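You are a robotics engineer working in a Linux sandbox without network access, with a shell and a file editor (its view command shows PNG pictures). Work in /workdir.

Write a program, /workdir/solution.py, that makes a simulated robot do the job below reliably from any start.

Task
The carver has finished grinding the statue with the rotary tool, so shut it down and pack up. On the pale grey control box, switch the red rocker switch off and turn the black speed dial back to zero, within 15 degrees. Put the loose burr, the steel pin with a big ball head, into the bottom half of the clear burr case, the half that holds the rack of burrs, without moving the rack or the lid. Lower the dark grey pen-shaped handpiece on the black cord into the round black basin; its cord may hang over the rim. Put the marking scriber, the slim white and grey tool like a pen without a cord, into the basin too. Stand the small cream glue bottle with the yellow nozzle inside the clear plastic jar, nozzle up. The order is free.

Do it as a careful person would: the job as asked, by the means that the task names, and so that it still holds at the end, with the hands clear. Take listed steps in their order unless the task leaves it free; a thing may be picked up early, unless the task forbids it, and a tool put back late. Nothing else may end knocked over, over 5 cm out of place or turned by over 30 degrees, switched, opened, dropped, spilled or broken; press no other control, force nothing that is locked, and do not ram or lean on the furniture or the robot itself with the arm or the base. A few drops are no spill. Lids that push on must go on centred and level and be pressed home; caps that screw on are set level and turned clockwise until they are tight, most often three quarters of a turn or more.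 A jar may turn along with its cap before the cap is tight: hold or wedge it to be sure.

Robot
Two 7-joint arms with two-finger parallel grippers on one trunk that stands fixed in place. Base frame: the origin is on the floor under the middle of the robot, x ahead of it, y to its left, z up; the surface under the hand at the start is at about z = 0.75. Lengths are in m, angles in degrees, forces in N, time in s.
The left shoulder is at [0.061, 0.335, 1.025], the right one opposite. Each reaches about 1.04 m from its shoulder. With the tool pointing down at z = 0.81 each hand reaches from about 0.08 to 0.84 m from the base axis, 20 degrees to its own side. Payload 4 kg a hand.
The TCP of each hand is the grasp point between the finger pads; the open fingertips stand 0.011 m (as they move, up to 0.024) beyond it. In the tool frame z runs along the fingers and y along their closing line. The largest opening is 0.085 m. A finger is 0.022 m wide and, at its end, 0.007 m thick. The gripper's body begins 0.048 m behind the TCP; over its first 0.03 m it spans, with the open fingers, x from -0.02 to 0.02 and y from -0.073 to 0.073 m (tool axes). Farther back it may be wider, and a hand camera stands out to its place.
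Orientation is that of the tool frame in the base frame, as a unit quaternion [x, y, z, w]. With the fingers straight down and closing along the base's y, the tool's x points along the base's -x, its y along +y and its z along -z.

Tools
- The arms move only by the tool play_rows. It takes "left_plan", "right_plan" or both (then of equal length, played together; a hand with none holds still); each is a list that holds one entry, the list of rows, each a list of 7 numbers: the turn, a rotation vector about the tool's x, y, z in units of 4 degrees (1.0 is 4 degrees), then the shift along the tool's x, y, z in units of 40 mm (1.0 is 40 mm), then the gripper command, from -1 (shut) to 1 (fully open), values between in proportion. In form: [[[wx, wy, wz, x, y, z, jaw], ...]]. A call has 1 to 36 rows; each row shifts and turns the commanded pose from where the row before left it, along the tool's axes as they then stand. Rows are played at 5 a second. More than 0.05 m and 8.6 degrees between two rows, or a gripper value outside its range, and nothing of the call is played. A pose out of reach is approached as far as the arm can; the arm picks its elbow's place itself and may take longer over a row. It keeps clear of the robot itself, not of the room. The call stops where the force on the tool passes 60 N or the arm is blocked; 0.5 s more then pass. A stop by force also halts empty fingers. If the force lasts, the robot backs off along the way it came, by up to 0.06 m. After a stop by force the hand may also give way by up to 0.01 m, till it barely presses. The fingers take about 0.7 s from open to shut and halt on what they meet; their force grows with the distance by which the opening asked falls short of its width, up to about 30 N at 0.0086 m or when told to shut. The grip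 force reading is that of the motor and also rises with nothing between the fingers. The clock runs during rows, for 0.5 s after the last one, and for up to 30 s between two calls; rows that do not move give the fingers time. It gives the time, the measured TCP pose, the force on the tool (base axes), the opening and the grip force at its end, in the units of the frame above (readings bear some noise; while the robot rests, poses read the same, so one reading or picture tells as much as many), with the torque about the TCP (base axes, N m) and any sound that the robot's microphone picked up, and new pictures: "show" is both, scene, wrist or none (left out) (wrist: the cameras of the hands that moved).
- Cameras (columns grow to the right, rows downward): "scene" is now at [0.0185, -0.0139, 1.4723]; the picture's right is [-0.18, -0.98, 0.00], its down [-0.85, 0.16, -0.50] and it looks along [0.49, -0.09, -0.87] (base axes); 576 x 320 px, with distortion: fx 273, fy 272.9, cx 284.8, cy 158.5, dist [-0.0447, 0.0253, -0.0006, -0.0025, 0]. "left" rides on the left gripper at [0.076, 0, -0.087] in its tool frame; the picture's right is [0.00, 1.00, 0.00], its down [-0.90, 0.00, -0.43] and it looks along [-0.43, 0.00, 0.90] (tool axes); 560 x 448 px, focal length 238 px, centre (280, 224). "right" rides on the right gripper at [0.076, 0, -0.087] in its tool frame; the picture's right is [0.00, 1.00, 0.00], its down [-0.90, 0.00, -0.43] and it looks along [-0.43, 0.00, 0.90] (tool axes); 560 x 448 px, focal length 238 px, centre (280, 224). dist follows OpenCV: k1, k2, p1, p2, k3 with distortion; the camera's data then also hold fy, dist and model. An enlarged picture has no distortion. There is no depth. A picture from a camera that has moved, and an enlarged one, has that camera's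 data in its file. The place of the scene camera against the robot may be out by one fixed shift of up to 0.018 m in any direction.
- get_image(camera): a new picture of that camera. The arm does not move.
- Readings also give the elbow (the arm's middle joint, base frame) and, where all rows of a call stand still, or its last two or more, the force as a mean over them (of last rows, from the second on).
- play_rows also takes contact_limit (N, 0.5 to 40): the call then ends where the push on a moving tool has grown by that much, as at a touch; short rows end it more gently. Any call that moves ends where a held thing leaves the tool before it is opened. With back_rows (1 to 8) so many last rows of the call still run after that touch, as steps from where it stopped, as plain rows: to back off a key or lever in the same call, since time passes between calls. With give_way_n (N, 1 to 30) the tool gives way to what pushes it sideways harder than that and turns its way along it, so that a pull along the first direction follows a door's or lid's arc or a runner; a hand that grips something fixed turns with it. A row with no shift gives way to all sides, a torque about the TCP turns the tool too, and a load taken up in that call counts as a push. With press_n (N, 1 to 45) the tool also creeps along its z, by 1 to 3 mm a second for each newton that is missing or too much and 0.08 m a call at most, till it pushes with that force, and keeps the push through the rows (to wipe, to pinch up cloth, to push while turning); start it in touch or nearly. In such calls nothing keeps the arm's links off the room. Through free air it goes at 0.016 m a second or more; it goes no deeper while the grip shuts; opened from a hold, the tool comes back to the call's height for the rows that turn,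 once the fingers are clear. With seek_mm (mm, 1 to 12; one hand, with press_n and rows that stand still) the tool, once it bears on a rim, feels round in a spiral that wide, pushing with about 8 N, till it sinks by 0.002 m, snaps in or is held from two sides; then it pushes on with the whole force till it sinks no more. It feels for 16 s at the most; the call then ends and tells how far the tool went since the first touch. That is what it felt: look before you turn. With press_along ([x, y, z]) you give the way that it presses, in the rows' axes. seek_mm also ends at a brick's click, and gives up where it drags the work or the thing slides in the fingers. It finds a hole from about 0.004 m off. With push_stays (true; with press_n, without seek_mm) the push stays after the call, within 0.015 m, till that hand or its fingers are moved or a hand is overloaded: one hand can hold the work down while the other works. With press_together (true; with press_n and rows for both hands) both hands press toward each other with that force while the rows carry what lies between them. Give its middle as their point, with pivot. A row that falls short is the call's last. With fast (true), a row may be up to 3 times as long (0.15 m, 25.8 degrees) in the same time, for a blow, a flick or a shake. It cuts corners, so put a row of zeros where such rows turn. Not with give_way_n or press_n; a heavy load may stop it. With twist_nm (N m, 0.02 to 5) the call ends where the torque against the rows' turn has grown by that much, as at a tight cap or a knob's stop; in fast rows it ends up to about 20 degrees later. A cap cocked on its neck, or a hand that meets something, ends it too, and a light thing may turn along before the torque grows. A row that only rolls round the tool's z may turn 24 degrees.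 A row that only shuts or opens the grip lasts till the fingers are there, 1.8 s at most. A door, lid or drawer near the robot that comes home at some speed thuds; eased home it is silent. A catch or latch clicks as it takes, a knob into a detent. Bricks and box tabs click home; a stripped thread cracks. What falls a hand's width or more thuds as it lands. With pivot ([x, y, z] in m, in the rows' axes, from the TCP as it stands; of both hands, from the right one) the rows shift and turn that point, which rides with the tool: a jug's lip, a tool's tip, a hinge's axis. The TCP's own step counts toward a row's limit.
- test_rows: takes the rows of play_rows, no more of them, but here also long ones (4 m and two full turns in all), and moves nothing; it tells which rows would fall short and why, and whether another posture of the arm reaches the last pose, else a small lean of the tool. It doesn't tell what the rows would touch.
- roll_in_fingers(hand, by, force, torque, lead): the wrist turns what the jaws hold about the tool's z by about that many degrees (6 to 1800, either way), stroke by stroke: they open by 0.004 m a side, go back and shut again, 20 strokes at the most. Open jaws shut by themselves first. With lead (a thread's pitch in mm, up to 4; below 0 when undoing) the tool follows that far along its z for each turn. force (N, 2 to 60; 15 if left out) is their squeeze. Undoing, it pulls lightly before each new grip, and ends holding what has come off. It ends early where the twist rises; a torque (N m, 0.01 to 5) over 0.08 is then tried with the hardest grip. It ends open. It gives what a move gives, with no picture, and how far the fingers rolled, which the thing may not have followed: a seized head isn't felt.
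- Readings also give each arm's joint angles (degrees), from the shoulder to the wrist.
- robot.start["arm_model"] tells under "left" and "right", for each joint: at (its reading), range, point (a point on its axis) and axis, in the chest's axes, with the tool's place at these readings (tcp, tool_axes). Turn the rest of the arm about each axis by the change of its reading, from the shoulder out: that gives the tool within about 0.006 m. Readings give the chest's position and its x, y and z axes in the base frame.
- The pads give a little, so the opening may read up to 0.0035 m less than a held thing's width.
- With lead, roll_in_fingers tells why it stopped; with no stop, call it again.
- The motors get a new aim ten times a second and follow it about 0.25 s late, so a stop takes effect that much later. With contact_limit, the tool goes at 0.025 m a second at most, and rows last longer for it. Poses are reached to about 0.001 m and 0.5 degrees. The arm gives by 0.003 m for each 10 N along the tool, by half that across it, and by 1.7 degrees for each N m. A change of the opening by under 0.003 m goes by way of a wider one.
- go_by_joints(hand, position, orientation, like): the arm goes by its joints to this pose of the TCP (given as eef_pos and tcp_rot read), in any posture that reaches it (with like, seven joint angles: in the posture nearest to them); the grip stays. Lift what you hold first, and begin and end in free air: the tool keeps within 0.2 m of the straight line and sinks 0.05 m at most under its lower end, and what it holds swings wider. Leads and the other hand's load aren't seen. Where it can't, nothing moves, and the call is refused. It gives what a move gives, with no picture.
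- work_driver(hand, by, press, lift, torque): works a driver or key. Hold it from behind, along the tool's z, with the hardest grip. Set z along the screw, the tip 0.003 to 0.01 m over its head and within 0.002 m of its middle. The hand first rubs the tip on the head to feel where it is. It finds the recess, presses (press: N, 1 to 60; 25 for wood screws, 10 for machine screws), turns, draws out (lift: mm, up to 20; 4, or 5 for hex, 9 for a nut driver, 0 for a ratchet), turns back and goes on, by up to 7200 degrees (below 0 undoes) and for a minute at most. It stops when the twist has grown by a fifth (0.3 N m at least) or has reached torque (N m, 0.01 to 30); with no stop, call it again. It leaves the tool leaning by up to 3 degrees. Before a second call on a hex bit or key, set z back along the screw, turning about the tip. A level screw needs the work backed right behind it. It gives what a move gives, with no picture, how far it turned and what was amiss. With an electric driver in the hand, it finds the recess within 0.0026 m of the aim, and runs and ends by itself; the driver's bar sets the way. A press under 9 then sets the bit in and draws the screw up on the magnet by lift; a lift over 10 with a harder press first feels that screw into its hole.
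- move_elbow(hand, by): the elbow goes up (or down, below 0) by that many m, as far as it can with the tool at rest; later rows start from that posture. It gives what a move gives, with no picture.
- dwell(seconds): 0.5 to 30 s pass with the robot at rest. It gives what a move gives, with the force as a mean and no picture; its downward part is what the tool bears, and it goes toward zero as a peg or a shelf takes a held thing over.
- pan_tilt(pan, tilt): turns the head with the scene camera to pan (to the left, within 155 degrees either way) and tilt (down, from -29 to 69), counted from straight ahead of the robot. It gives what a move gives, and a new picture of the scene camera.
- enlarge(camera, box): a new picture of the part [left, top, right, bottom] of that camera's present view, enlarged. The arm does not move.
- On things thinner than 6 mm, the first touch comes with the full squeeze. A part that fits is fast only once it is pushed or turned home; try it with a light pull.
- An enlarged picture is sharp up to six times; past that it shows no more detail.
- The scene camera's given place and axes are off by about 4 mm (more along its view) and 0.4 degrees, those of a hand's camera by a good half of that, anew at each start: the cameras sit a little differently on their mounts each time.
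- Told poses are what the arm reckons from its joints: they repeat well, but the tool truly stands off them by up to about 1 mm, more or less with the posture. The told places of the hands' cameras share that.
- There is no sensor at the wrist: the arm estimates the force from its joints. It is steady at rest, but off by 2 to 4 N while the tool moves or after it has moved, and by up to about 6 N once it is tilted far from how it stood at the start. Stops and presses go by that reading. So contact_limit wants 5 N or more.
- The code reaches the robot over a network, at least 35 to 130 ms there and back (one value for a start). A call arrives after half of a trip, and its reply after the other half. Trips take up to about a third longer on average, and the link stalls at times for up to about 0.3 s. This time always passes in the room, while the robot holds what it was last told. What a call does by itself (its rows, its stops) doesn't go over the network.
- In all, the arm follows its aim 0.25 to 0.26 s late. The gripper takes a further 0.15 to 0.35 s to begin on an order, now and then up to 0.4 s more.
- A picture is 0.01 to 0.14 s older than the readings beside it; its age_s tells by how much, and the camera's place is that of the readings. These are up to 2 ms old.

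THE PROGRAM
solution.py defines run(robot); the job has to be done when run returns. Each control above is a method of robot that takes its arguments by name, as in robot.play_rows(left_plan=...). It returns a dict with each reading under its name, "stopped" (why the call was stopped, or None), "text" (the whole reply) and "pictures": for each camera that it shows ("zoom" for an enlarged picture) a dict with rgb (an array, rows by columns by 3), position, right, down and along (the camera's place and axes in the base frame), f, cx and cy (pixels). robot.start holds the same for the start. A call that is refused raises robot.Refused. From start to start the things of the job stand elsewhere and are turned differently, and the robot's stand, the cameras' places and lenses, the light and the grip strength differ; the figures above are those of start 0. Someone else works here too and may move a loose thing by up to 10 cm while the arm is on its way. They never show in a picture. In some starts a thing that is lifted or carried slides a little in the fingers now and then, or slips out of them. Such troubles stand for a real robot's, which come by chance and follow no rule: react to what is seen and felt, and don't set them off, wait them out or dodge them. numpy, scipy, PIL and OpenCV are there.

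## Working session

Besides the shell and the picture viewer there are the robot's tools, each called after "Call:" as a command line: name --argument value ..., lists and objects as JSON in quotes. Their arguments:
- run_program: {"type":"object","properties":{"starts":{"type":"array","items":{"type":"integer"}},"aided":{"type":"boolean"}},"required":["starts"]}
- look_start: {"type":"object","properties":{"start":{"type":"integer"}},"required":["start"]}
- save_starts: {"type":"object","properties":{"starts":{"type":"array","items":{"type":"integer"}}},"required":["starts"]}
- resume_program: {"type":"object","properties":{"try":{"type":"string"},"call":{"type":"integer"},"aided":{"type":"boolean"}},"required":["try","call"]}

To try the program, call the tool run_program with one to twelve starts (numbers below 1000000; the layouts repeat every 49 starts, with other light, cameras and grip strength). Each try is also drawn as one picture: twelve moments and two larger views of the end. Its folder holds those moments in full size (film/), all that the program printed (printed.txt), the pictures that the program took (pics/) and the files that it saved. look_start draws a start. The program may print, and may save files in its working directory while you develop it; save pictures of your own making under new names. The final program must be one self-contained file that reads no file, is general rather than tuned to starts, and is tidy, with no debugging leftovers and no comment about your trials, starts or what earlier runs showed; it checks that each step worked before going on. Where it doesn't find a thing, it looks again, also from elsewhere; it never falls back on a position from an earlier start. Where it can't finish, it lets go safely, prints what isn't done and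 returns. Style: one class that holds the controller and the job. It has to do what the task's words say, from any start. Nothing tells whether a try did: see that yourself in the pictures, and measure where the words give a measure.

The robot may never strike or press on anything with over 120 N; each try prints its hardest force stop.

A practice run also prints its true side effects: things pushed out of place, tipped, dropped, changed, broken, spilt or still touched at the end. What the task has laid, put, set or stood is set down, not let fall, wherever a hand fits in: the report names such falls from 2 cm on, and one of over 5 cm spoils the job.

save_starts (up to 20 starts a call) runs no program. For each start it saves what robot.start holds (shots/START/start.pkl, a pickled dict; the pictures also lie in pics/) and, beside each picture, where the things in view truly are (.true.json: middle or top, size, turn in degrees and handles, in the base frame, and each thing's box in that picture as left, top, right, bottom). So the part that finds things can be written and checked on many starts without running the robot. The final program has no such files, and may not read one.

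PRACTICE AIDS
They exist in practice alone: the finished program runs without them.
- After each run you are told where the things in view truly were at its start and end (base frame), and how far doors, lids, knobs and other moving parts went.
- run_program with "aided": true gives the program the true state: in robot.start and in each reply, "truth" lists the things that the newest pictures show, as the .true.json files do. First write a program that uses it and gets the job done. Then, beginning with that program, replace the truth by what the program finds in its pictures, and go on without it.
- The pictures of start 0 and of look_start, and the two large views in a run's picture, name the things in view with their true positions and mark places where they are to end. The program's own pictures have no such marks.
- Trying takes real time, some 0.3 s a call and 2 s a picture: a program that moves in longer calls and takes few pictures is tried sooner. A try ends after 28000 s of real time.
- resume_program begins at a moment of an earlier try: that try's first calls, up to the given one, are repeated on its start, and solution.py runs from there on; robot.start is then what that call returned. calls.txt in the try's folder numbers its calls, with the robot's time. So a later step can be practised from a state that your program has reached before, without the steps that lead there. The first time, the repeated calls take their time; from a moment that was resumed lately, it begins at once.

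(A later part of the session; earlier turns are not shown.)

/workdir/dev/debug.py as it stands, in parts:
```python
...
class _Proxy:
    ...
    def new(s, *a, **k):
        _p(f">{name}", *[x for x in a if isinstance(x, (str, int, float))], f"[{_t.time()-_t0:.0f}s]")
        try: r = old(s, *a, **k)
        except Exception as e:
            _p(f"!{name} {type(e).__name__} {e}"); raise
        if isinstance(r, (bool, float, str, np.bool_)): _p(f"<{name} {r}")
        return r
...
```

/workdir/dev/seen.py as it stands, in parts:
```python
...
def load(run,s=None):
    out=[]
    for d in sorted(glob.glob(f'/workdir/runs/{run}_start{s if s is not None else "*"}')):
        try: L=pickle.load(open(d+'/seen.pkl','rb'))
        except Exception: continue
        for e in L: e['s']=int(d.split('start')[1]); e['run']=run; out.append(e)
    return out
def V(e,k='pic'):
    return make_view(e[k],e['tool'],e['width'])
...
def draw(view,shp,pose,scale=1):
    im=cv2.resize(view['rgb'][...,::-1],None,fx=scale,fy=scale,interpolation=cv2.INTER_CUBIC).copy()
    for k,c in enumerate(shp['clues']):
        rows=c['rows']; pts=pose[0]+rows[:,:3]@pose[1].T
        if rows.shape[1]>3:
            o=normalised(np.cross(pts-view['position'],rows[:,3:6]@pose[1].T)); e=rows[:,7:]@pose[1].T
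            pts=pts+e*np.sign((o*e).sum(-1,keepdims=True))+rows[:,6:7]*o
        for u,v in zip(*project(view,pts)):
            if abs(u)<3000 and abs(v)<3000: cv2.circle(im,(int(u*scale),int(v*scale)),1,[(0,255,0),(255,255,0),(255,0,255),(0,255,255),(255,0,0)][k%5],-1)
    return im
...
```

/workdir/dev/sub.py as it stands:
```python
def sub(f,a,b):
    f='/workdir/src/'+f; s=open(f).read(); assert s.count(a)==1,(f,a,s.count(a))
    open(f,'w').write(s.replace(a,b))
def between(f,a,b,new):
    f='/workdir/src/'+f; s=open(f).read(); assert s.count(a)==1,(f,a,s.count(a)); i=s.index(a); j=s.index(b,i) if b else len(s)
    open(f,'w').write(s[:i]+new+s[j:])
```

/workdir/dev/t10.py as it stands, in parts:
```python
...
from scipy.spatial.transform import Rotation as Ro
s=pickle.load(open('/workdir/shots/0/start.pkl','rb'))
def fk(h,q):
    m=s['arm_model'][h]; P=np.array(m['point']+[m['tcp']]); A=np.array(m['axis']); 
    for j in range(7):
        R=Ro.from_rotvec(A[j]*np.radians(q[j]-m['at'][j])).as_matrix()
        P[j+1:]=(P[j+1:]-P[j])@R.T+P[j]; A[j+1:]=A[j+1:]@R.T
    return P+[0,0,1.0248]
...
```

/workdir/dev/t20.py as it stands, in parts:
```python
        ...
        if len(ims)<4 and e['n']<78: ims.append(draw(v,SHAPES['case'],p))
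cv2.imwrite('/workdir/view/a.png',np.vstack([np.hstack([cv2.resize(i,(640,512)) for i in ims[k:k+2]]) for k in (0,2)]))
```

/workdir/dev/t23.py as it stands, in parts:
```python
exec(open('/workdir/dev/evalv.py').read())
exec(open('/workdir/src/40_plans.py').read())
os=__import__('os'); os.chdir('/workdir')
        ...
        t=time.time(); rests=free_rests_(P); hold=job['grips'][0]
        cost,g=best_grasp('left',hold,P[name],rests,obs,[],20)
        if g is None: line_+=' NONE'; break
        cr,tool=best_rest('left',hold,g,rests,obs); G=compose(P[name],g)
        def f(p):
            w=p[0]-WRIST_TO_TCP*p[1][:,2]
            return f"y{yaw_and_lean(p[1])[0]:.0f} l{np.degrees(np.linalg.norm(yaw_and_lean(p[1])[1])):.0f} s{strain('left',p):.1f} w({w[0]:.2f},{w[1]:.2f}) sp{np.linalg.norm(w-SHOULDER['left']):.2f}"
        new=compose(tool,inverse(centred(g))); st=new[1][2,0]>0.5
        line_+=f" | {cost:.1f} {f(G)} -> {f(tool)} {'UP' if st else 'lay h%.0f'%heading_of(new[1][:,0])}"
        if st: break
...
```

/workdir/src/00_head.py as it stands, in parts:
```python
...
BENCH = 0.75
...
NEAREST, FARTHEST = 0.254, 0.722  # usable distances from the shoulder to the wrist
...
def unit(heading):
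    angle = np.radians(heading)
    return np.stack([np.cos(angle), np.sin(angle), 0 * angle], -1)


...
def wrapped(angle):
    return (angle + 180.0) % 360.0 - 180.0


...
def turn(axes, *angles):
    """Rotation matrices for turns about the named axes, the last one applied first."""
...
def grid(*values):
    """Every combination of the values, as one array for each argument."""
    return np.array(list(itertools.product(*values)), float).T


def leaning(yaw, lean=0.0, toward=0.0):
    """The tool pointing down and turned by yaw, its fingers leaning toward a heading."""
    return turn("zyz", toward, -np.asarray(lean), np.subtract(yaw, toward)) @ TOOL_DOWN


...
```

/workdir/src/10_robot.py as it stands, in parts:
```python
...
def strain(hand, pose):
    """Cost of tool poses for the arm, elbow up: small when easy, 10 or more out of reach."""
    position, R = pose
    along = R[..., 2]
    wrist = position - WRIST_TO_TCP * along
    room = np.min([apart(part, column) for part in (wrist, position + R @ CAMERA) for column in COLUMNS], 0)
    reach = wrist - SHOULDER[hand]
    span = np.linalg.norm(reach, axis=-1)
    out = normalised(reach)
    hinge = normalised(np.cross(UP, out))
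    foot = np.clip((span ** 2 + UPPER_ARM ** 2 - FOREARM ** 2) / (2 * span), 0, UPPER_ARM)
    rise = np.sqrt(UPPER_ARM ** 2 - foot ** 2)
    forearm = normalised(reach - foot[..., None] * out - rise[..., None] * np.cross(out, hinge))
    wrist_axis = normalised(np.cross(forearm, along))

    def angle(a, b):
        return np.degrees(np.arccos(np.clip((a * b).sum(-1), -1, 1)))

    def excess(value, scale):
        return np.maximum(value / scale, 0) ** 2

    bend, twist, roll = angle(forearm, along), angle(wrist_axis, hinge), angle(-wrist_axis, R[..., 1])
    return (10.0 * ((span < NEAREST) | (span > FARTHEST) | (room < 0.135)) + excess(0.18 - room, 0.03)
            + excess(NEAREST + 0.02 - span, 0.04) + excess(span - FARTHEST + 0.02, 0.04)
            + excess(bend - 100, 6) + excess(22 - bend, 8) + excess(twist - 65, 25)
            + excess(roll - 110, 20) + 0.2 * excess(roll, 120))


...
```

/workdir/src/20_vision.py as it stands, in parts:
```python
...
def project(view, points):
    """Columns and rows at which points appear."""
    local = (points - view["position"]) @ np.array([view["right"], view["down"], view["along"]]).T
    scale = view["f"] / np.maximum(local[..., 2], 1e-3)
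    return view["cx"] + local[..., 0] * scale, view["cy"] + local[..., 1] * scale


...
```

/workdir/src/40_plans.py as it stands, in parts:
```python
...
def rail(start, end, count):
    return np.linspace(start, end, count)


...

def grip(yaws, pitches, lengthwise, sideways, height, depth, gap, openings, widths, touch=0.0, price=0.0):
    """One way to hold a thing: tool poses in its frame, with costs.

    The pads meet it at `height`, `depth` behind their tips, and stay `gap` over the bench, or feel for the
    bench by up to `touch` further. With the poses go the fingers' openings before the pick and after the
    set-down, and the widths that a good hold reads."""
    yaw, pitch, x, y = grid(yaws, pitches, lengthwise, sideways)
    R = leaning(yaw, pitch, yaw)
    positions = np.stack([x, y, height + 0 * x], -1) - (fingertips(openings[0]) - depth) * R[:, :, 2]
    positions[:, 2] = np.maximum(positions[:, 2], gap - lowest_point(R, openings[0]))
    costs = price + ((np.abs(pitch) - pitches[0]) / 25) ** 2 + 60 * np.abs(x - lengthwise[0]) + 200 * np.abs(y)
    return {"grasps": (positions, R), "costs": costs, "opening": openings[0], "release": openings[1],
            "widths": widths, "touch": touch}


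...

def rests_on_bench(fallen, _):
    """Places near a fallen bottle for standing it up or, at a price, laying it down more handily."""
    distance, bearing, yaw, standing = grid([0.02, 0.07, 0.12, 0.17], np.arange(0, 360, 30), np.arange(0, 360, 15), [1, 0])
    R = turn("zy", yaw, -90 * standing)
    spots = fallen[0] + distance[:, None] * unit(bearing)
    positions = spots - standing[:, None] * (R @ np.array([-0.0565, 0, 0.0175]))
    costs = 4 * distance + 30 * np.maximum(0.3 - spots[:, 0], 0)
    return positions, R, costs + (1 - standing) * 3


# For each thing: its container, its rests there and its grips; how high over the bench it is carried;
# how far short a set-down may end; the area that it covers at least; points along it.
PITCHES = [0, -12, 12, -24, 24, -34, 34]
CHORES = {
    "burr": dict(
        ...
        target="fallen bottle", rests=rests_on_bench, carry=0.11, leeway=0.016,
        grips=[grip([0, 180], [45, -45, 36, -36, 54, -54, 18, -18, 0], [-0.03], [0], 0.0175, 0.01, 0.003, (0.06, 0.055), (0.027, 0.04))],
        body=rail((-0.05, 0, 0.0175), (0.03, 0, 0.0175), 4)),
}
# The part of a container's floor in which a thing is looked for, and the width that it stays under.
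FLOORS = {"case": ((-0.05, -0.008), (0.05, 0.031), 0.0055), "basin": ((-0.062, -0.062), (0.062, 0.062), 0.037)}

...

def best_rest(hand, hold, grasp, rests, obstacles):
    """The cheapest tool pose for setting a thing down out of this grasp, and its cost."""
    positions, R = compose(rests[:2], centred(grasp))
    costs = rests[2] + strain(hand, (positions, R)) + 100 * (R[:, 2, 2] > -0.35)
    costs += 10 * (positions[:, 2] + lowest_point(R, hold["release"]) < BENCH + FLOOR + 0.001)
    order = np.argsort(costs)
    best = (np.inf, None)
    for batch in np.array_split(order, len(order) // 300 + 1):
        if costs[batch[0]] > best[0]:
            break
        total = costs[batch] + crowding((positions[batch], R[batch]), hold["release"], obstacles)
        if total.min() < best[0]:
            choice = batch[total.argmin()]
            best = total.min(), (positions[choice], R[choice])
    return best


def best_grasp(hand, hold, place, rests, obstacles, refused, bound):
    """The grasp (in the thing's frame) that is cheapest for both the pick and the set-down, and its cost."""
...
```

```bash
cd /workdir/dev; python3 - <<'E'
from sub import *
sub('40_plans.py','[-0.03], [0], 0.0175, 0.01, 0.003, (0.06, 0.055)','[-0.03], [0], 0.0175, 0.008, 0.0055, (0.058, 0.052)')
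sub('40_plans.py','''costs + (1 - standing) * 3
''','''costs + (1 - standing) * (3 + (wrapped(yaw) / 40) ** 2)
''')
s=open('t23.py').read()
s=s.replace("cost,g=best_grasp('left',hold,P[name],rests,obs,[],20)","cost,g=best_grasp('left',hold,P[name],rests,obs,[],20); hand='left'; c2,g2=best_grasp('right',hold,P[name],rests,obs,[],cost-1)\n        if g2: cost,g,hand=c2+1,g2,'right'")
s=s.replace("best_rest('left'","best_rest(hand").replace("strain('left'","strain(hand").replace("SHOULDER['left']","SHOULDER[hand]").replace("{cost:.1f} {f(G)}","{hand[0]}{cost:.1f} {f(G)}")
open('t23.py','w').write(s)
E
time python3 t23.py 0 30
```

```text
0 (0.30,0.22) h-33 dj0.11 | r7.4 y-33 l18 s2.1 w(0.19,0.29) sp0.64 -> y0 l18 s0.1 w(0.18,0.20) sp0.55 lay h0 | r5.4 y0 l18 s0.1 w(0.18,0.20) sp0.55 -> y0 l18 s0.1 w(0.17,0.18) sp0.53 lay h0 | r4.8 y0 l54 s0.6 w(0.01,0.18) sp0.53 -> y0 l54 s0.0 w(0.01,0.16) sp0.51 lay h0
1 (0.28,0.26) h-17 dj0.13 | r5.0 y163 l54 s0.0 w(0.50,0.19) sp0.69 -> y-150 l36 s0.3 w(0.13,0.16) sp0.50 UP
2 (0.38,0.34) h173 dj0.07 NONE
3 (0.37,0.31) h-80 dj0.08 | l4.6 y-80 l54 s0.0 w(0.32,0.60) sp0.37 -> y-30 l54 s0.2 w(0.12,0.63) sp0.30 lay h-30 | l2.6 y150 l54 s0.0 w(0.57,0.37) sp0.51 -> y-75 l36 s1.8 w(0.57,0.38) sp0.51 UP
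4 (0.34,0.33) h44 dj0.07 | r6.0 y-136 l18 s0.0 w(0.24,0.24) sp0.61 -> y165 l18 s0.2 w(0.21,0.24) sp0.60 lay h-15 | r5.5 y-15 l18 s0.2 w(0.21,0.24) sp0.60 -> y0 l18 s0.1 w(0.22,0.23) sp0.59 lay h0 | r5.5 y180 l18 s0.1 w(0.22,0.23) sp0.59 -> y180 l18 s0.1 w(0.23,0.24) sp0.60 lay h-0
5 (0.31,0.34) h51 dj0.15 | l4.4 y-129 l18 s0.0 w(0.35,0.39) sp0.30 -> y180 l18 s0.0 w(0.37,0.32) sp0.31 lay h-0 | l4.2 y180 l18 s0.0 w(0.37,0.32) sp0.31 -> y180 l18 s0.0 w(0.38,0.31) sp0.32 lay h-0 | l4.2 y180 l18 s0.0 w(0.38,0.31) sp0.32 -> y180 l18 s0.0 w(0.39,0.29) sp0.33 lay h-0
6 (0.36,0.34) h-127 dj0.08 | l4.3 y-127 l54 s0.0 w(0.53,0.57) sp0.53 -> y-30 l54 s0.1 w(0.05,0.59) sp0.26 lay h-30 | l3.2 y150 l54 s0.0 w(0.50,0.33) sp0.44 -> y180 l54 s0.0 w(0.54,0.43) sp0.49 lay h0 | l3.2 y180 l54 s0.0 w(0.54,0.43) sp0.49 -> y180 l54 s0.0 w(0.54,0.41) sp0.49 lay h0
7 (0.33,0.45) h121 dj0.17 | l3.2 y-59 l54 s0.0 w(0.22,0.65) sp0.36 -> y180 l54 s0.0 w(0.56,0.43) sp0.52 lay h0 | l3.2 y180 l54 s0.0 w(0.56,0.43) sp0.52 -> y180 l54 s0.0 w(0.55,0.42) sp0.50 lay h0 | l3.2 y180 l54 s0.0 w(0.55,0.42) sp0.50 -> y180 l54 s0.0 w(0.57,0.42) sp0.52 lay h0
8 (0.30,0.36) h110 dj0.11 | l3.4 y-70 l54 s0.0 w(0.22,0.58) sp0.30 -> y180 l54 s0.0 w(0.53,0.43) sp0.48 lay h0 | l3.2 y180 l54 s0.0 w(0.53,0.43) sp0.48 -> y180 l54 s0.0 w(0.55,0.42) sp0.50 lay h0 | l3.2 y180 l54 s0.0 w(0.55,0.42) sp0.50 -> y180 l54 s0.0 w(0.53,0.43) sp0.48 lay h0
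9 (0.39,0.31) h58 dj0.07 | r5.5 y-122 l18 s0.0 w(0.32,0.20) sp0.59 -> y180 l18 s0.1 w(0.26,0.24) sp0.61 lay h-0 | r5.4 y180 l18 s0.1 w(0.26,0.24) sp0.61 -> y180 l18 s0.1 w(0.28,0.24) sp0.61 lay h-0 | r5.4 y180 l18 s0.1 w(0.28,0.24) sp0.61 -> y180 l18 s0.1 w(0.30,0.24) sp0.62 lay h-0
10 (0.28,0.36) h119 dj0.13 | l12.5 y119 l18 s0.0 w(0.34,0.24) sp0.30 -> y-30 l18 s0.1 w(0.25,0.57) sp0.30 lay h-30 | l2.9 y150 l54 s0.0 w(0.56,0.39) sp0.51 -> y-75 l36 s1.7 w(0.56,0.40) sp0.50 UP
11 (0.39,0.42) h-45 dj0.11 | l4.0 y-45 l54 s0.0 w(0.19,0.63) sp0.33 -> y-15 l54 s0.1 w(0.03,0.65) sp0.32 lay h-15 | l2.7 y165 l54 s0.0 w(0.53,0.51) sp0.50 -> y-60 l36 s1.8 w(0.55,0.48) sp0.51 UP
12 (0.29,0.33) h-37 dj0.11 | r7.8 y143 l0 s0.3 w(0.27,0.35) sp0.72 -> y-165 l0 s0.1 w(0.27,0.34) sp0.71 lay h15 | r7.7 y-165 l0 s0.1 w(0.27,0.34) sp0.71 -> y180 l0 s0.1 w(0.27,0.28) sp0.65 lay h0 | r7.5 y180 l0 s0.1 w(0.27,0.28) sp0.65 -> y180 l0 s0.1 w(0.28,0.26) sp0.64 lay h0
13 (0.29,0.47) h-142 dj0.19 | l3.8 y-142 l54 s0.0 w(0.52,0.65) sp0.56 -> y-30 l54 s0.0 w(0.05,0.63) sp0.30 lay h-30 | l3.7 y-30 l54 s0.0 w(0.05,0.63) sp0.30 -> y-15 l54 s0.1 w(0.03,0.63) sp0.30 lay h-15 | l2.9 y165 l54 s0.0 w(0.53,0.49) sp0.50 -> y-60 l36 s2.1 w(0.55,0.47) sp0.51 UP
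14 (0.27,0.30) h-87 dj0.13 | l3.6 y93 l54 s0.0 w(0.28,0.07) sp0.35 -> y-165 l54 s0.0 w(0.53,0.42) sp0.48 lay h15 | l3.2 y-165 l54 s0.0 w(0.53,0.42) sp0.48 -> y180 l54 s0.0 w(0.55,0.37) sp0.50 lay h0 | l3.2 y180 l54 s0.0 w(0.55,0.37) sp0.50 -> y180 l54 s0.0 w(0.53,0.37) sp0.48 lay h0
15 (0.32,0.22) h-19 dj0.13 | l5.8 y161 l18 s0.0 w(0.39,0.19) sp0.36 -> y165 l18 s0.0 w(0.38,0.22) sp0.34 lay h-15 | l4.4 y165 l18 s0.0 w(0.38,0.22) sp0.34 -> y180 l18 s0.0 w(0.36,0.22) sp0.33 lay h-0 | l4.4 y180 l18 s0.0 w(0.36,0.22) sp0.33 -> y165 l18 s0.0 w(0.37,0.22) sp0.33 lay h-15
16 (0.35,0.25) h-78 dj0.13 | l4.7 y102 l18 s0.0 w(0.37,0.18) sp0.34 -> y180 l18 s0.0 w(0.54,0.25) sp0.49 lay h-0 | l2.1 y180 l45 s0.0 w(0.67,0.25) sp0.61 -> y-105 l45 s1.4 w(0.58,0.03) sp0.60 UP
17 (0.24,0.21) h170 dj0.17 | r6.1 y-10 l18 s0.5 w(0.37,0.18) sp0.60 -> y180 l18 s0.1 w(0.17,0.17) sp0.52 lay h-0 | r4.4 y-0 l54 s0.1 w(0.01,0.17) sp0.51 -> y0 l54 s0.0 w(0.02,0.15) sp0.49 lay h0 | r4.3 y0 l54 s0.0 w(0.02,0.15) sp0.49 -> y0 l54 s0.1 w(0.04,0.15) sp0.49 lay h0
18 (0.39,0.46) h-74 dj0.15 | l4.0 y-74 l54 s0.0 w(0.31,0.74) sp0.48 -> y-15 l54 s0.0 w(0.03,0.68) sp0.36 lay h-15 | l2.1 y165 l54 s0.0 w(0.53,0.55) sp0.52 -> y-60 l36 s1.3 w(0.49,0.58) sp0.50 UP
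19 (0.43,0.17) h45 dj0.11 | l11.0 y-135 l0 s0.1 w(0.41,0.14) sp0.40 -> y180 l0 s0.0 w(0.38,0.18) sp0.37 lay h0 | r4.7 y0 l54 s0.3 w(0.12,0.18) sp0.52 -> y0 l54 s0.2 w(0.11,0.17) sp0.51 lay h0 | r4.6 y0 l54 s0.2 w(0.11,0.17) sp0.51 -> y0 l54 s0.2 w(0.09,0.16) sp0.49 lay h0
20 (0.28,0.39) h-43 dj0.14 | l4.3 y-43 l54 s0.2 w(0.07,0.59) sp0.26 -> y-30 l54 s0.1 w(0.06,0.60) sp0.27 lay h-30 | l3.9 y-30 l54 s0.1 w(0.06,0.60) sp0.27 -> y-30 l54 s0.0 w(0.05,0.61) sp0.28 lay h-30 | l3.7 y-30 l54 s0.0 w(0.05,0.61) sp0.28 -> y-15 l54 s0.2 w(0.02,0.61) sp0.29 lay h-15
21 (0.29,0.42) h-105 dj0.15 | l4.0 y-105 l54 s0.0 w(0.36,0.70) sp0.48 -> y-30 l54 s0.0 w(0.07,0.62) sp0.30 lay h-30 | l3.2 y150 l54 s0.0 w(0.52,0.36) sp0.47 -> y180 l54 s0.0 w(0.54,0.46) sp0.50 lay h0 | l3.2 y180 l54 s0.0 w(0.54,0.46) sp0.50 -> y180 l54 s0.0 w(0.53,0.45) sp0.49 lay h0
22 (0.26,0.33) h-170 dj0.14 | r8.0 y-170 l18 s2.2 w(0.20,0.32) sp0.67 -> y-15 l18 s0.2 w(0.37,0.25) sp0.66 lay h-15 | l4.4 y165 l18 s0.0 w(0.37,0.25) sp0.32 -> y165 l18 s0.0 w(0.38,0.26) sp0.33 lay h-15 | l4.4 y165 l18 s0.0 w(0.38,0.26) sp0.33 -> y165 l18 s0.0 w(0.37,0.25) sp0.32 lay h-15
23 (0.44,0.22) h-134 dj0.10 | l4.8 y46 l18 s0.1 w(0.39,0.17) sp0.37 -> y165 l18 s0.0 w(0.57,0.20) sp0.53 lay h-15 | l1.5 y165 l45 s0.1 w(0.70,0.17) sp0.66 -> y-90 l45 s0.8 w(0.68,-0.01) sp0.71 UP
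24 (0.38,0.30) h105 dj0.08 NONE
25 (0.28,0.31) h-153 dj0.12 | r6.4 y-153 l18 s0.3 w(0.22,0.28) sp0.64 -> y0 l18 s0.7 w(0.37,0.31) sp0.72 lay h0 | r6.6 y0 l18 s0.7 w(0.37,0.31) sp0.72 -> y-15 l18 s0.2 w(0.36,0.22) sp0.64 lay h-15 | r1.9 y165 l45 s0.0 w(0.49,0.19) sp0.68 -> y-45 l45 s0.3 w(0.58,0.08) sp0.66 UP
26 (0.36,0.22) h-111 dj0.11 | l4.7 y69 l18 s0.0 w(0.34,0.15) sp0.34 -> y180 l18 s0.0 w(0.55,0.22) sp0.51 lay h-0 | l1.8 y180 l45 s0.0 w(0.68,0.22) sp0.63 -> y75 l45 s1.1 w(0.69,0.35) sp0.63 UP
27 (0.28,0.34) h163 dj0.13 | r6.9 y163 l18 s1.2 w(0.21,0.36) sp0.72 -> y-15 l18 s0.2 w(0.38,0.26) sp0.68 lay h-15 | l4.3 y165 l18 s0.0 w(0.38,0.26) sp0.33 -> y180 l18 s0.0 w(0.40,0.27) sp0.35 lay h-0 | l5.0 y180 l18 s0.0 w(0.40,0.27) sp0.35 -> y180 l18 s0.0 w(0.38,0.27) sp0.33 lay h-0
28 (0.35,0.19) h158 dj0.10 | r4.6 y158 l54 s0.0 w(0.62,0.08) sp0.70 -> y0 l54 s0.3 w(0.06,0.17) sp0.51 lay h0 | r4.5 y0 l54 s0.3 w(0.06,0.17) sp0.51 -> y0 l54 s0.1 w(0.04,0.16) sp0.50 lay h0 | r4.3 y0 l54 s0.1 w(0.04,0.16) sp0.50 -> y0 l54 s0.0 w(0.02,0.16) sp0.50 lay h0
29 (0.35,0.43) h38 dj0.12 | l3.2 y-142 l54 s0.0 w(0.53,0.57) sp0.52 -> y180 l54 s0.0 w(0.56,0.43) sp0.51 lay h0 | l3.2 y180 l54 s0.0 w(0.56,0.43) sp0.51 -> y180 l54 s0.0 w(0.54,0.43) sp0.49 lay h0 | l3.2 y180 l54 s0.0 w(0.54,0.43) sp0.49 -> y180 l54 s0.0 w(0.56,0.43) sp0.51 lay h0
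real	0m3.497s
user	0m2.899s
sys	0m0.801s
```

```bash
cd /workdir/dev; cat > t24.py <<'E'
from seen import *
L=load('013',98); ims=[]
for n in ('basin','scriber'):
    e=[x for x in L if x['name']==n][0]; v=V(e); im=cv2.resize(v['rgb'][...,::-1],None,fx=1.3,fy=1.3).copy()
    for x in np.arange(.2,.95,.1):
        for y in np.arange(0,.85,.1):
            u,w=project(v,np.array([x,y,.75]))
            if 0<u<560 and 0<w<448: cv2.circle(im,(int(u*1.3),int(w*1.3)),2,(0,255,0),-1); cv2.putText(im,f"{x:.1f},{y:.1f}"[1:].replace(',0',','),(int(u*1.3)+2,int(w*1.3)-2),0,.38,(0,255,255),1)
    ims.append(im); print(v['position'],v['along'])
cv2.imwrite('/workdir/view/a.png',np.hstack(ims))
import pickle
s=pickle.load(open('/workdir/shots/0/start.pkl','rb')); print(s['arm_model']['left']['range'])
E
python3 t24.py
```

```text
[0.4541092  0.27730588 1.16642752] [-0.4328 -0.0014 -0.9014]
[0.65929084 0.2206965  1.15639558] [-0.2612 -0.0025 -0.9653]
[[-175.0, 175.0], [-126.0, 126.0], [-175.0, 175.0], [2.0, 145.0], [-175.0, 175.0], [-117.0, 117.0], [-175.0, 175.0]]
```

View /workdir/view/a.png

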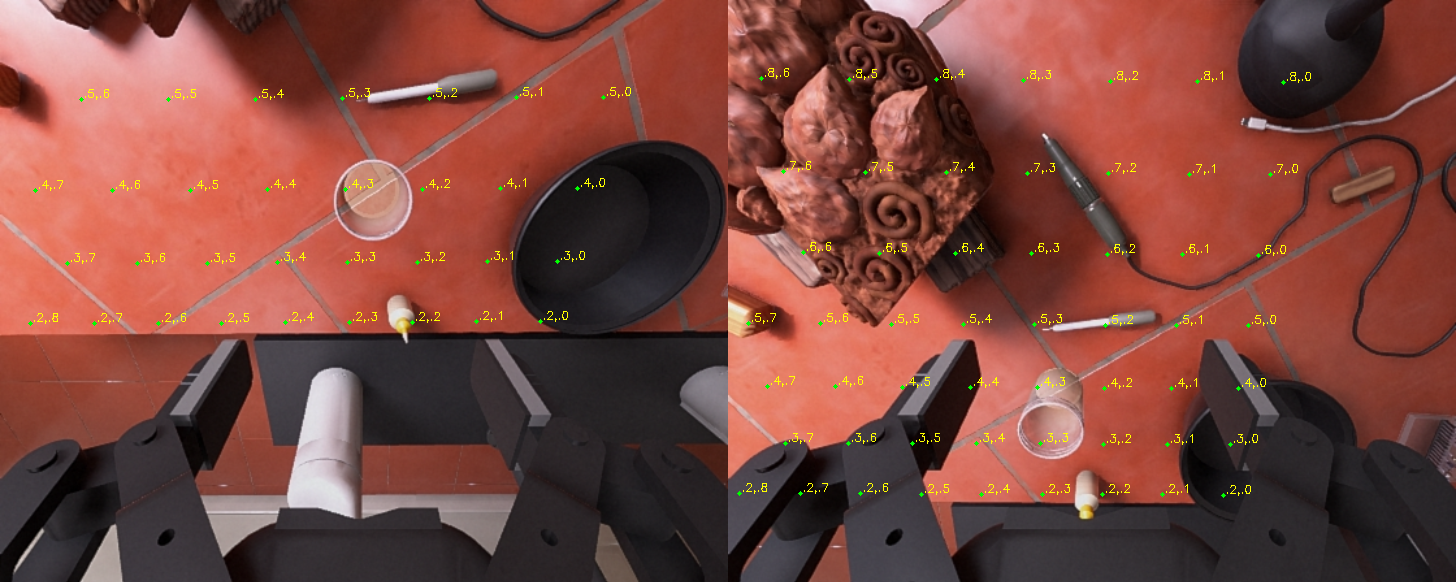

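```bash
cd /workdir/dev; python3 - <<'E'
from sub import *
between('40_plans.py','def rests_on_bench','# For each thing: its','''def rests_on_bench(fallen, _):
    """Places near a fallen bottle for standing it up, or so nearly that it settles on its base.

    At a price, it may be laid down again instead, where it is easier to stand up from."""
    distance, bearing, yaw, rise = grid([0.02, 0.07, 0.12, 0.18], np.arange(0, 360, 30), np.arange(0, 360, 15), [90, 80, 72, 0])
    R = turn("zy", yaw, -rise)
    spots = fallen[0] + distance[:, None] * unit(bearing)
    positions = spots + 0.0565 * (rise > 0)[:, None] * R[:, :, 0]
    next_pick = strain("left", (spots + 0.03 * UP, R @ leaning(180, 52, 180)))
    costs = 4 * distance + 30 * np.maximum(np.abs(spots[:, 0] - 0.36) - 0.08, 0)
    return positions, R, costs + np.where(rise > 0, ((90 - rise) / 16) ** 2, 6 + next_pick)


''')
between('40_plans.py','        grips=[grip([0, 180], [45,','}\n# The part','''        grips=[grip([0, 180], [48, -48, 40, -40, 56, -56, 28, -28, 15, -15, 0], [0.001], [0], 0.0175, 0.004, 0.0055,
                    (0.04, 0.03), (0.015, 0.024))],
        body=np.vstack([rail((-0.05, y, 0.0175), (0.13, y, 0.0175), 7) for y in (-0.025, 0.025)])),
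''')
sub('10_robot.py','''    return (10.0 * ((span < NEAREST) | (span > FARTHEST) | (room < 0.135)) + excess(0.18 - room, 0.03)
''','''    among_tall_things = excess(wrist[..., 0] - NEAR_STRIP, 0.03) * (wrist[..., 2] < BENCH + 0.265)
    return (10.0 * ((span < NEAREST) | (span > FARTHEST) | (room < 0.135)) + excess(0.18 - room, 0.03) + among_tall_things
''')
sub('00_head.py','''UP = np''','''NEAR_STRIP = 0.47  # up to this x the bench holds nothing taller than the jar
UP = np''')
s=open('t23.py').read()
s=s.replace("'UP' if st","'UP%.0f'%np.degrees(np.arccos(min(new[1][2,0],1))) if st")
open('t23.py','w').write(s)
E
time python3 t23.py 0 34
```

```text
0 (0.30,0.22) h-33 dj0.11 | r9.1 y147 l15 s0.2 w(0.23,0.27) sp0.63 -> y-105 l15 s0.0 w(0.26,0.15) sp0.53 lay h75 | l7.8 y75 l15 s0.0 w(0.26,0.15) sp0.28 -> y90 l15 s0.0 w(0.29,0.17) sp0.29 lay h90 | l1.6 y-90 l56 s0.0 w(0.29,0.52) sp0.30 -> y-165 l24 s0.3 w(0.30,0.12) sp0.33 UP10
1 (0.28,0.26) h-17 dj0.13 | r4.4 y-17 l15 s0.2 w(0.36,0.24) sp0.65 -> y15 l65 s1.1 w(-0.01,0.16) sp0.51 UP10
2 (0.38,0.34) h173 dj0.07 NONE
3 (0.37,0.31) h-80 dj0.08 | l13.3 y-80 l56 s0.0 w(0.32,0.58) sp0.36 -> y-90 l56 s0.0 w(0.35,0.59) sp0.39 lay h-90 | r3.5 y-90 l40 s0.9 w(0.35,0.11) sp0.53 -> y135 l50 s0.1 w(0.47,0.13) sp0.62 UP0
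4 (0.34,0.33) h44 dj0.07 | r9.1 y-136 l40 s0.9 w(0.19,0.18) sp0.53 -> y-105 l40 s0.0 w(0.28,0.31) sp0.68 lay h75 | l1.2 y-105 l56 s0.0 w(0.41,0.77) sp0.56 -> y-105 l24 s0.2 w(0.40,0.42) sp0.36 UP10
5 (0.31,0.34) h51 dj0.15 | l5.7 y-129 l48 s0.0 w(0.46,0.53) sp0.45 -> y-105 l24 s0.9 w(0.36,0.37) sp0.31 UP18
6 (0.36,0.34) h-127 dj0.08 | l6.4 y-127 l40 s0.0 w(0.48,0.51) sp0.46 -> y75 l40 s0.0 w(0.24,0.10) sp0.29 lay h75 | l2.0 y-105 l56 s0.0 w(0.37,0.57) sp0.39 -> y-120 l16 s0.2 w(0.35,0.28) sp0.31 UP18
7 (0.33,0.45) h121 dj0.17 | l1.3 y-59 l56 s0.0 w(0.19,0.69) sp0.38 -> y165 l24 s0.3 w(0.29,0.55) sp0.33 UP10
8 (0.30,0.36) h110 dj0.11 | l2.0 y-70 l56 s0.0 w(0.21,0.62) sp0.33 -> y-105 l16 s0.3 w(0.31,0.33) sp0.27 UP18
9 (0.39,0.31) h58 dj0.07 | l6.6 y58 l40 s0.2 w(0.27,0.13) sp0.29 -> y-90 l40 s0.0 w(0.32,0.52) sp0.31 lay h-90 | r2.5 y-90 l28 s0.0 w(0.32,0.15) sp0.55 -> y120 l52 s0.2 w(0.41,0.14) sp0.59 UP10
10 (0.28,0.36) h119 dj0.13 | l2.0 y-61 l56 s0.0 w(0.14,0.59) sp0.28 -> y-105 l16 s0.2 w(0.31,0.36) sp0.27 UP18
11 (0.39,0.42) h-45 dj0.11 | l6.7 y-45 l56 s0.1 w(0.20,0.62) sp0.32 -> y-90 l56 s0.0 w(0.29,0.64) sp0.38 lay h-90 | l2.7 y90 l56 s0.0 w(0.29,0.09) sp0.34 -> y-120 l24 s0.6 w(0.37,0.32) sp0.32 UP10
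12 (0.29,0.33) h-37 dj0.11 | r5.7 y-37 l15 s0.1 w(0.36,0.28) sp0.68 -> y0 l65 s1.3 w(-0.01,0.21) sp0.55 UP10
13 (0.29,0.47) h-142 dj0.19 | l6.2 y-142 l48 s0.1 w(0.48,0.62) sp0.51 -> y-60 l48 s0.0 w(0.17,0.70) sp0.38 lay h-60 | l5.2 y-60 l15 s2.9 w(0.33,0.42) sp0.29 -> y-45 l65 s0.0 w(0.07,0.69) sp0.36 UP10
14 (0.27,0.30) h-87 dj0.13 | r2.8 y-87 l28 s0.1 w(0.28,0.14) sp0.53 -> y0 l62 s0.2 w(-0.04,0.18) sp0.53 UP0
15 (0.32,0.22) h-19 dj0.13 | r7.5 y-19 l15 s0.2 w(0.40,0.19) sp0.63 -> y15 l65 s0.9 w(0.02,0.15) sp0.50 UP10
16 (0.35,0.25) h-78 dj0.13 | r4.9 y-78 l15 s0.0 w(0.37,0.17) sp0.59 -> y120 l57 s0.6 w(0.42,0.01) sp0.50 UP18
17 (0.24,0.21) h170 dj0.17 | r4.8 y170 l15 s1.3 w(0.16,0.22) sp0.57 -> y0 l65 s0.1 w(-0.00,0.17) sp0.52 UP10
18 (0.39,0.46) h-74 dj0.15 | l3.2 y-74 l15 s1.0 w(0.42,0.38) sp0.36 -> y-45 l65 s0.0 w(0.16,0.67) sp0.35 UP10
19 (0.43,0.17) h45 dj0.11 | l8.3 y45 l15 s0.1 w(0.37,0.11) sp0.39 -> y75 l15 s0.0 w(0.31,0.14) sp0.32 lay h75 | l5.3 y75 l15 s2.5 w(0.35,0.31) sp0.30 -> y45 l65 s0.0 w(0.12,-0.01) sp0.36 UP10
20 (0.28,0.39) h-43 dj0.14 | l8.7 y-43 l15 s6.5 w(0.34,0.33) sp0.29 -> y-60 l65 s0.0 w(0.14,0.67) sp0.35 UP10
21 (0.29,0.42) h-105 dj0.15 | r2.6 y-105 l28 s0.0 w(0.25,0.27) sp0.63 -> y105 l62 s0.3 w(0.37,0.30) sp0.71 UP0
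22 (0.26,0.33) h-170 dj0.14 | r11.1 y-170 l0 s0.1 w(0.26,0.33) sp0.70 -> y-45 l0 s0.2 w(0.28,0.34) sp0.71 lay h-45 | r11.2 y135 l0 s0.4 w(0.28,0.34) sp0.71 -> y-105 l0 s0.0 w(0.28,0.32) sp0.70 lay h75 | l8.2 y-105 l15 s0.1 w(0.30,0.40) sp0.26 -> y-105 l15 s0.0 w(0.30,0.47) sp0.29 lay h75
23 (0.44,0.22) h-134 dj0.10 | l2.8 y-134 l15 s0.2 w(0.38,0.16) sp0.37 -> y60 l65 s0.0 w(0.18,0.01) sp0.35 UP10
24 (0.38,0.30) h105 dj0.08 | l1.8 y-75 l56 s0.0 w(0.30,0.56) sp0.34 -> y135 l16 s0.2 w(0.31,0.44) sp0.29 UP18
25 (0.28,0.31) h-153 dj0.12 | r5.2 y-153 l15 s0.9 w(0.20,0.27) sp0.63 -> y15 l65 s0.9 w(0.02,0.17) sp0.51 UP10
26 (0.36,0.22) h-111 dj0.11 | l4.2 y-111 l15 s1.8 w(0.33,0.14) sp0.34 -> y-75 l65 s0.0 w(0.22,0.55) sp0.28 UP10
27 (0.28,0.34) h163 dj0.13 | r8.4 y163 l15 s2.4 w(0.19,0.37) sp0.72 -> y15 l65 s2.5 w(0.02,0.20) sp0.55 UP10
28 (0.35,0.19) h158 dj0.10 | r3.4 y158 l28 s0.4 w(0.21,0.25) sp0.60 -> y0 l62 s0.3 w(0.04,0.17) sp0.51 UP0
29 (0.35,0.43) h38 dj0.12 | l3.5 y-142 l40 s0.0 w(0.51,0.56) sp0.50 -> y150 l32 s1.4 w(0.29,0.67) sp0.41 UP18
30 (0.23,0.22) h-124 dj0.20 | l2.9 y56 l56 s0.7 w(0.08,-0.00) sp0.35 -> y90 l16 s0.1 w(0.32,0.17) sp0.32 UP18
31 (0.38,0.27) h-102 dj0.09 | r2.7 y-102 l28 s0.3 w(0.34,0.12) sp0.54 -> y120 l52 s0.1 w(0.47,-0.02) sp0.52 UP10
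32 (0.27,0.25) h-66 dj0.14 | r2.4 y-66 l28 s0.1 w(0.33,0.11) sp0.52 -> y0 l62 s0.4 w(-0.01,0.19) sp0.53 UP0
33 (0.24,0.44) h-147 dj0.18 | l6.3 y-147 l48 s0.0 w(0.44,0.57) sp0.45 -> y-90 l48 s0.0 w(0.30,0.65) sp0.39 lay h-90 | l6.1 y-90 l48 s0.0 w(0.30,0.65) sp0.39 -> y-75 l48 s0.0 w(0.22,0.63) sp0.33 lay h-75 | l6.1 y-75 l48 s0.0 w(0.22,0.63) sp0.33 -> y-75 l48 s0.0 w(0.22,0.61) sp0.32 lay h-75
real	0m3.546s
user	0m3.206s
sys	0m0.536s
```

```bash
cd /workdir/dev; python3 - <<'E'
from sub import *
sub('40_plans.py','''costs = price + ((np.abs(pitch) - pitches[0]) / 25) ** 2 + 60''','''costs = price + (pitch / dear_pitch) ** 2 + 60''')
sub('40_plans.py','''def grip(yaws, pitches, lengthwise, sideways, height, depth, gap, openings, widths, touch=0.0, price=0.0):''','''def grip(yaws, pitches, lengthwise, sideways, height, depth, gap, openings, widths,
         touch=0.0, price=0.0, dear_pitch=25):''')
sub('40_plans.py','''grip([0, 180], [48, -48, 40, -40, 56, -56, 28, -28, 15, -15, 0], [0.001], [0], 0.0175, 0.004, 0.0055,
                    (0.04, 0.03), (0.015, 0.024))]''','''grip([0, 180], range(-56, 57, 8), [0.001], [0], 0.0175, 0.004, 0.0055, (0.04, 0.03), (0.015, 0.024),
                    dear_pitch=70)]''')
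sub('40_plans.py','6 + next_pick)','5 + next_pick + (wrapped(yaw - 90) / 45) ** 2)')
sub('40_plans.py','100 * (R[:, 2, 2] > -0.35)','100 * (R[:, 2, 2] > -0.53)')
sub('10_robot.py','''    among_tall_things = excess(wrist[..., 0] - NEAR_STRIP, 0.03) * (wrist[..., 2] < BENCH + 0.265)
''','''    off_strip = np.abs(wrist[..., 0] - np.clip(wrist[..., 0], *NEAR_STRIP)) * (along[..., 2] > -0.8)
''')
sub('10_robot.py',' + among_tall_things\n',' + excess(off_strip, 0.04)\n')
sub('00_head.py','NEAR_STRIP = 0.47  # up to this x the bench holds nothing taller than the jar','NEAR_STRIP = (0.17, 0.46)  # the x range, clear of robot and statue, for the wrist of a steeply leaning tool')
E
time python3 t23.py 0 40 | sed 's/ sp0\.[0-9]*//g'
```

```text
0 (0.30,0.22) h-33 dj0.11 | r6.3 y147 l8 s0.2 w(0.27,0.24) -> y-90 l8 s0.0 w(0.29,0.18) lay h90 | l2.2 y-90 l56 s0.0 w(0.29,0.50) -> y-165 l24 s0.3 w(0.30,0.10) UP10
1 (0.28,0.26) h-17 dj0.13 | r4.6 y-17 l16 s0.2 w(0.37,0.23) -> y150 l56 s0.0 w(0.45,0.16) UP18
2 (0.38,0.34) h173 dj0.07 | r13.0 y-7 l32 s1.1 w(0.21,0.36) -> y-90 l48 s0.1 w(0.38,0.21) UP10
3 (0.37,0.31) h-80 dj0.08 | l13.1 y-80 l56 s0.0 w(0.32,0.58) -> y90 l56 s0.0 w(0.33,0.10) lay h90 | l2.2 y-90 l56 s0.0 w(0.33,0.65) -> y165 l24 s0.4 w(0.28,0.57) UP10
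4 (0.34,0.33) h44 dj0.07 | r8.4 y-136 l40 s0.9 w(0.19,0.18) -> y-90 l40 s0.0 w(0.34,0.30) lay h90 | l1.7 y-90 l56 s0.0 w(0.34,0.78) -> y-105 l24 s0.2 w(0.40,0.42) UP10
5 (0.31,0.34) h51 dj0.15 | l5.3 y-129 l8 s0.0 w(0.34,0.38) -> y-105 l8 s0.1 w(0.34,0.40) lay h75 | l3.2 y-105 l56 s0.0 w(0.39,0.61) -> y120 l16 s0.2 w(0.31,0.38) UP18
6 (0.36,0.34) h-127 dj0.08 | l5.5 y-127 l32 s0.0 w(0.46,0.48) -> y90 l32 s0.0 w(0.30,0.20) lay h90 | l2.4 y-90 l56 s0.0 w(0.30,0.65) -> y-120 l16 s0.2 w(0.32,0.29) UP18
7 (0.33,0.45) h121 dj0.17 | l1.9 y-59 l56 s0.0 w(0.19,0.69) -> y165 l24 s0.3 w(0.29,0.55) UP10
8 (0.30,0.36) h110 dj0.11 | l2.5 y-70 l56 s0.0 w(0.21,0.62) -> y-105 l16 s0.3 w(0.31,0.33) UP18
9 (0.39,0.31) h58 dj0.07 | l5.9 y58 l40 s0.2 w(0.27,0.13) -> y90 l40 s0.0 w(0.32,0.13) lay h90 | l2.4 y-90 l56 s0.0 w(0.32,0.62) -> y-120 l16 s0.4 w(0.29,0.26) UP18
10 (0.28,0.36) h119 dj0.13 | l3.1 y-61 l56 s0.5 w(0.14,0.59) -> y-105 l16 s0.2 w(0.31,0.36) UP18
11 (0.39,0.42) h-45 dj0.11 | l5.2 y135 l0 s0.1 w(0.39,0.42) -> y-90 l0 s0.1 w(0.39,0.45) lay h90 | l1.9 y-90 l56 s0.0 w(0.39,0.72) -> y165 l24 s0.6 w(0.28,0.54) UP10
12 (0.29,0.33) h-37 dj0.11 | l5.5 y143 l8 s0.0 w(0.33,0.30) -> y-105 l8 s0.1 w(0.30,0.44) lay h75 | l2.4 y-105 l56 s0.0 w(0.36,0.66) -> y-120 l24 s0.4 w(0.37,0.36) UP10
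13 (0.29,0.47) h-142 dj0.19 | l5.3 y-142 l16 s0.0 w(0.36,0.53) -> y105 l16 s0.1 w(0.33,0.40) lay h105 | l1.9 y-75 l56 s0.0 w(0.23,0.75) -> y180 l24 s0.2 w(0.24,0.64) UP10
14 (0.27,0.30) h-87 dj0.13 | r3.0 y93 l32 s0.6 w(0.28,0.13) -> y-75 l48 s0.1 w(0.43,0.21) UP10
15 (0.32,0.22) h-19 dj0.13 | r6.4 y161 l0 s0.1 w(0.32,0.22) -> y-90 l0 s0.0 w(0.29,0.28) lay h90 | l4.3 y-90 l56 s0.0 w(0.29,0.55) -> y120 l24 s0.4 w(0.37,0.32) UP10
16 (0.35,0.25) h-78 dj0.13 | r3.2 y-78 l16 s0.0 w(0.37,0.16) -> y120 l56 s0.5 w(0.42,0.02) UP18
17 (0.24,0.21) h170 dj0.17 | r4.9 y170 l16 s1.6 w(0.15,0.22) -> y120 l56 s0.5 w(0.41,-0.09) UP18
18 (0.39,0.46) h-74 dj0.15 | l2.6 y-74 l16 s1.2 w(0.42,0.37) -> y-45 l56 s0.0 w(0.18,0.64) UP18
19 (0.43,0.17) h45 dj0.11 | l5.6 y45 l16 s0.1 w(0.37,0.10) -> y90 l16 s0.0 w(0.33,0.14) lay h90 | l2.0 y-90 l56 s0.0 w(0.33,0.50) -> y-165 l24 s0.5 w(0.28,0.13) UP10
20 (0.28,0.39) h-43 dj0.14 | l5.6 y137 l8 s0.3 w(0.31,0.36) -> y-105 l8 s0.1 w(0.31,0.44) lay h75 | l2.4 y-105 l56 s0.0 w(0.37,0.66) -> y-105 l16 s0.2 w(0.33,0.34) UP18
21 (0.29,0.42) h-105 dj0.15 | r2.3 y-105 l32 s0.0 w(0.25,0.25) -> y105 l48 s0.5 w(0.34,0.16) UP10
22 (0.26,0.33) h-170 dj0.14 | l6.3 y-170 l8 s0.3 w(0.31,0.34) -> y105 l8 s0.1 w(0.37,0.44) lay h105 | l1.7 y-75 l56 s0.0 w(0.28,0.75) -> y-105 l24 s0.2 w(0.38,0.45) UP10
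23 (0.44,0.22) h-134 dj0.10 | l1.6 y-134 l16 s0.2 w(0.37,0.15) -> y75 l56 s0.0 w(0.35,-0.05) UP18
24 (0.38,0.30) h105 dj0.08 | l2.3 y-75 l56 s0.0 w(0.30,0.56) -> y135 l16 s0.2 w(0.31,0.44) UP18
25 (0.28,0.31) h-153 dj0.12 | r5.2 y27 l16 s2.0 w(0.20,0.27) -> y-60 l56 s0.1 w(0.41,0.26) UP18
26 (0.36,0.22) h-111 dj0.11 | l3.4 y-111 l16 s2.0 w(0.33,0.13) -> y75 l56 s0.0 w(0.31,-0.06) UP18
27 (0.28,0.34) h163 dj0.13 | l5.7 y163 l8 s0.1 w(0.32,0.33) -> y105 l8 s0.0 w(0.32,0.24) lay h105 | l5.2 y105 l16 s0.0 w(0.33,0.20) -> y90 l16 s0.0 w(0.29,0.19) lay h90 | l5.2 y90 l16 s0.0 w(0.29,0.19) -> y90 l16 s0.0 w(0.30,0.21) lay h90
28 (0.35,0.19) h158 dj0.10 | r3.5 y158 l32 s1.5 w(0.19,0.25) -> y120 l48 s0.2 w(0.41,-0.06) UP10
29 (0.35,0.43) h38 dj0.12 | l5.1 y-142 l32 s0.0 w(0.48,0.54) -> y135 l40 s2.9 w(0.29,0.73) UP18
30 (0.23,0.22) h-124 dj0.20 | r4.2 y-124 l16 s0.0 w(0.18,0.15) -> y150 l56 s0.0 w(0.46,0.16) UP18
31 (0.38,0.27) h-102 dj0.09 | r2.4 y-102 l24 s0.0 w(0.35,0.14) -> y135 l56 s0.1 w(0.47,0.13) UP10
32 (0.27,0.25) h-66 dj0.14 | r2.6 y-66 l32 s0.2 w(0.34,0.09) -> y0 l48 s0.1 w(0.17,0.16) UP10
33 (0.24,0.44) h-147 dj0.18 | l5.7 y-147 l16 s0.0 w(0.31,0.49) -> y90 l16 s0.1 w(0.30,0.24) lay h90 | l5.3 y90 l16 s0.1 w(0.30,0.24) -> y90 l16 s0.0 w(0.30,0.22) lay h90 | l5.2 y90 l16 s0.0 w(0.30,0.22) -> y90 l16 s0.0 w(0.30,0.20) lay h90
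34 (0.40,0.34) h-150 dj0.08 | r6.9 y-150 l56 s5.0 w(0.16,0.20) -> y30 l34 s0.2 w(0.21,0.24) UP0
35 (0.30,0.50) h-139 dj0.16 | l5.4 y-139 l16 s0.0 w(0.37,0.56) -> y105 l16 s0.2 w(0.31,0.43) lay h105 | l1.9 y-75 l56 s0.0 w(0.22,0.78) -> y-90 l24 s0.2 w(0.38,0.52) UP10
36 (0.42,0.44) h150 dj0.07 | l10.5 y150 l56 s8.7 w(0.18,0.57) -> y-165 l34 s0.0 w(0.63,0.49) UP0
37 (0.32,0.34) h-120 dj0.10 | l2.4 y60 l56 s0.0 w(0.19,0.10) -> y-120 l16 s0.2 w(0.34,0.28) UP18
38 (0.29,0.27) h-0 dj0.12 | r4.6 y-0 l16 s0.5 w(0.38,0.27) -> y120 l56 s0.8 w(0.39,-0.02) UP18
39 (0.32,0.33) h121 dj0.08 | l2.6 y-59 l56 s0.1 w(0.18,0.56) -> y-105 l16 s0.2 w(0.36,0.34) UP18
real	0m4.818s
user	0m4.333s
sys	0m0.645s
```

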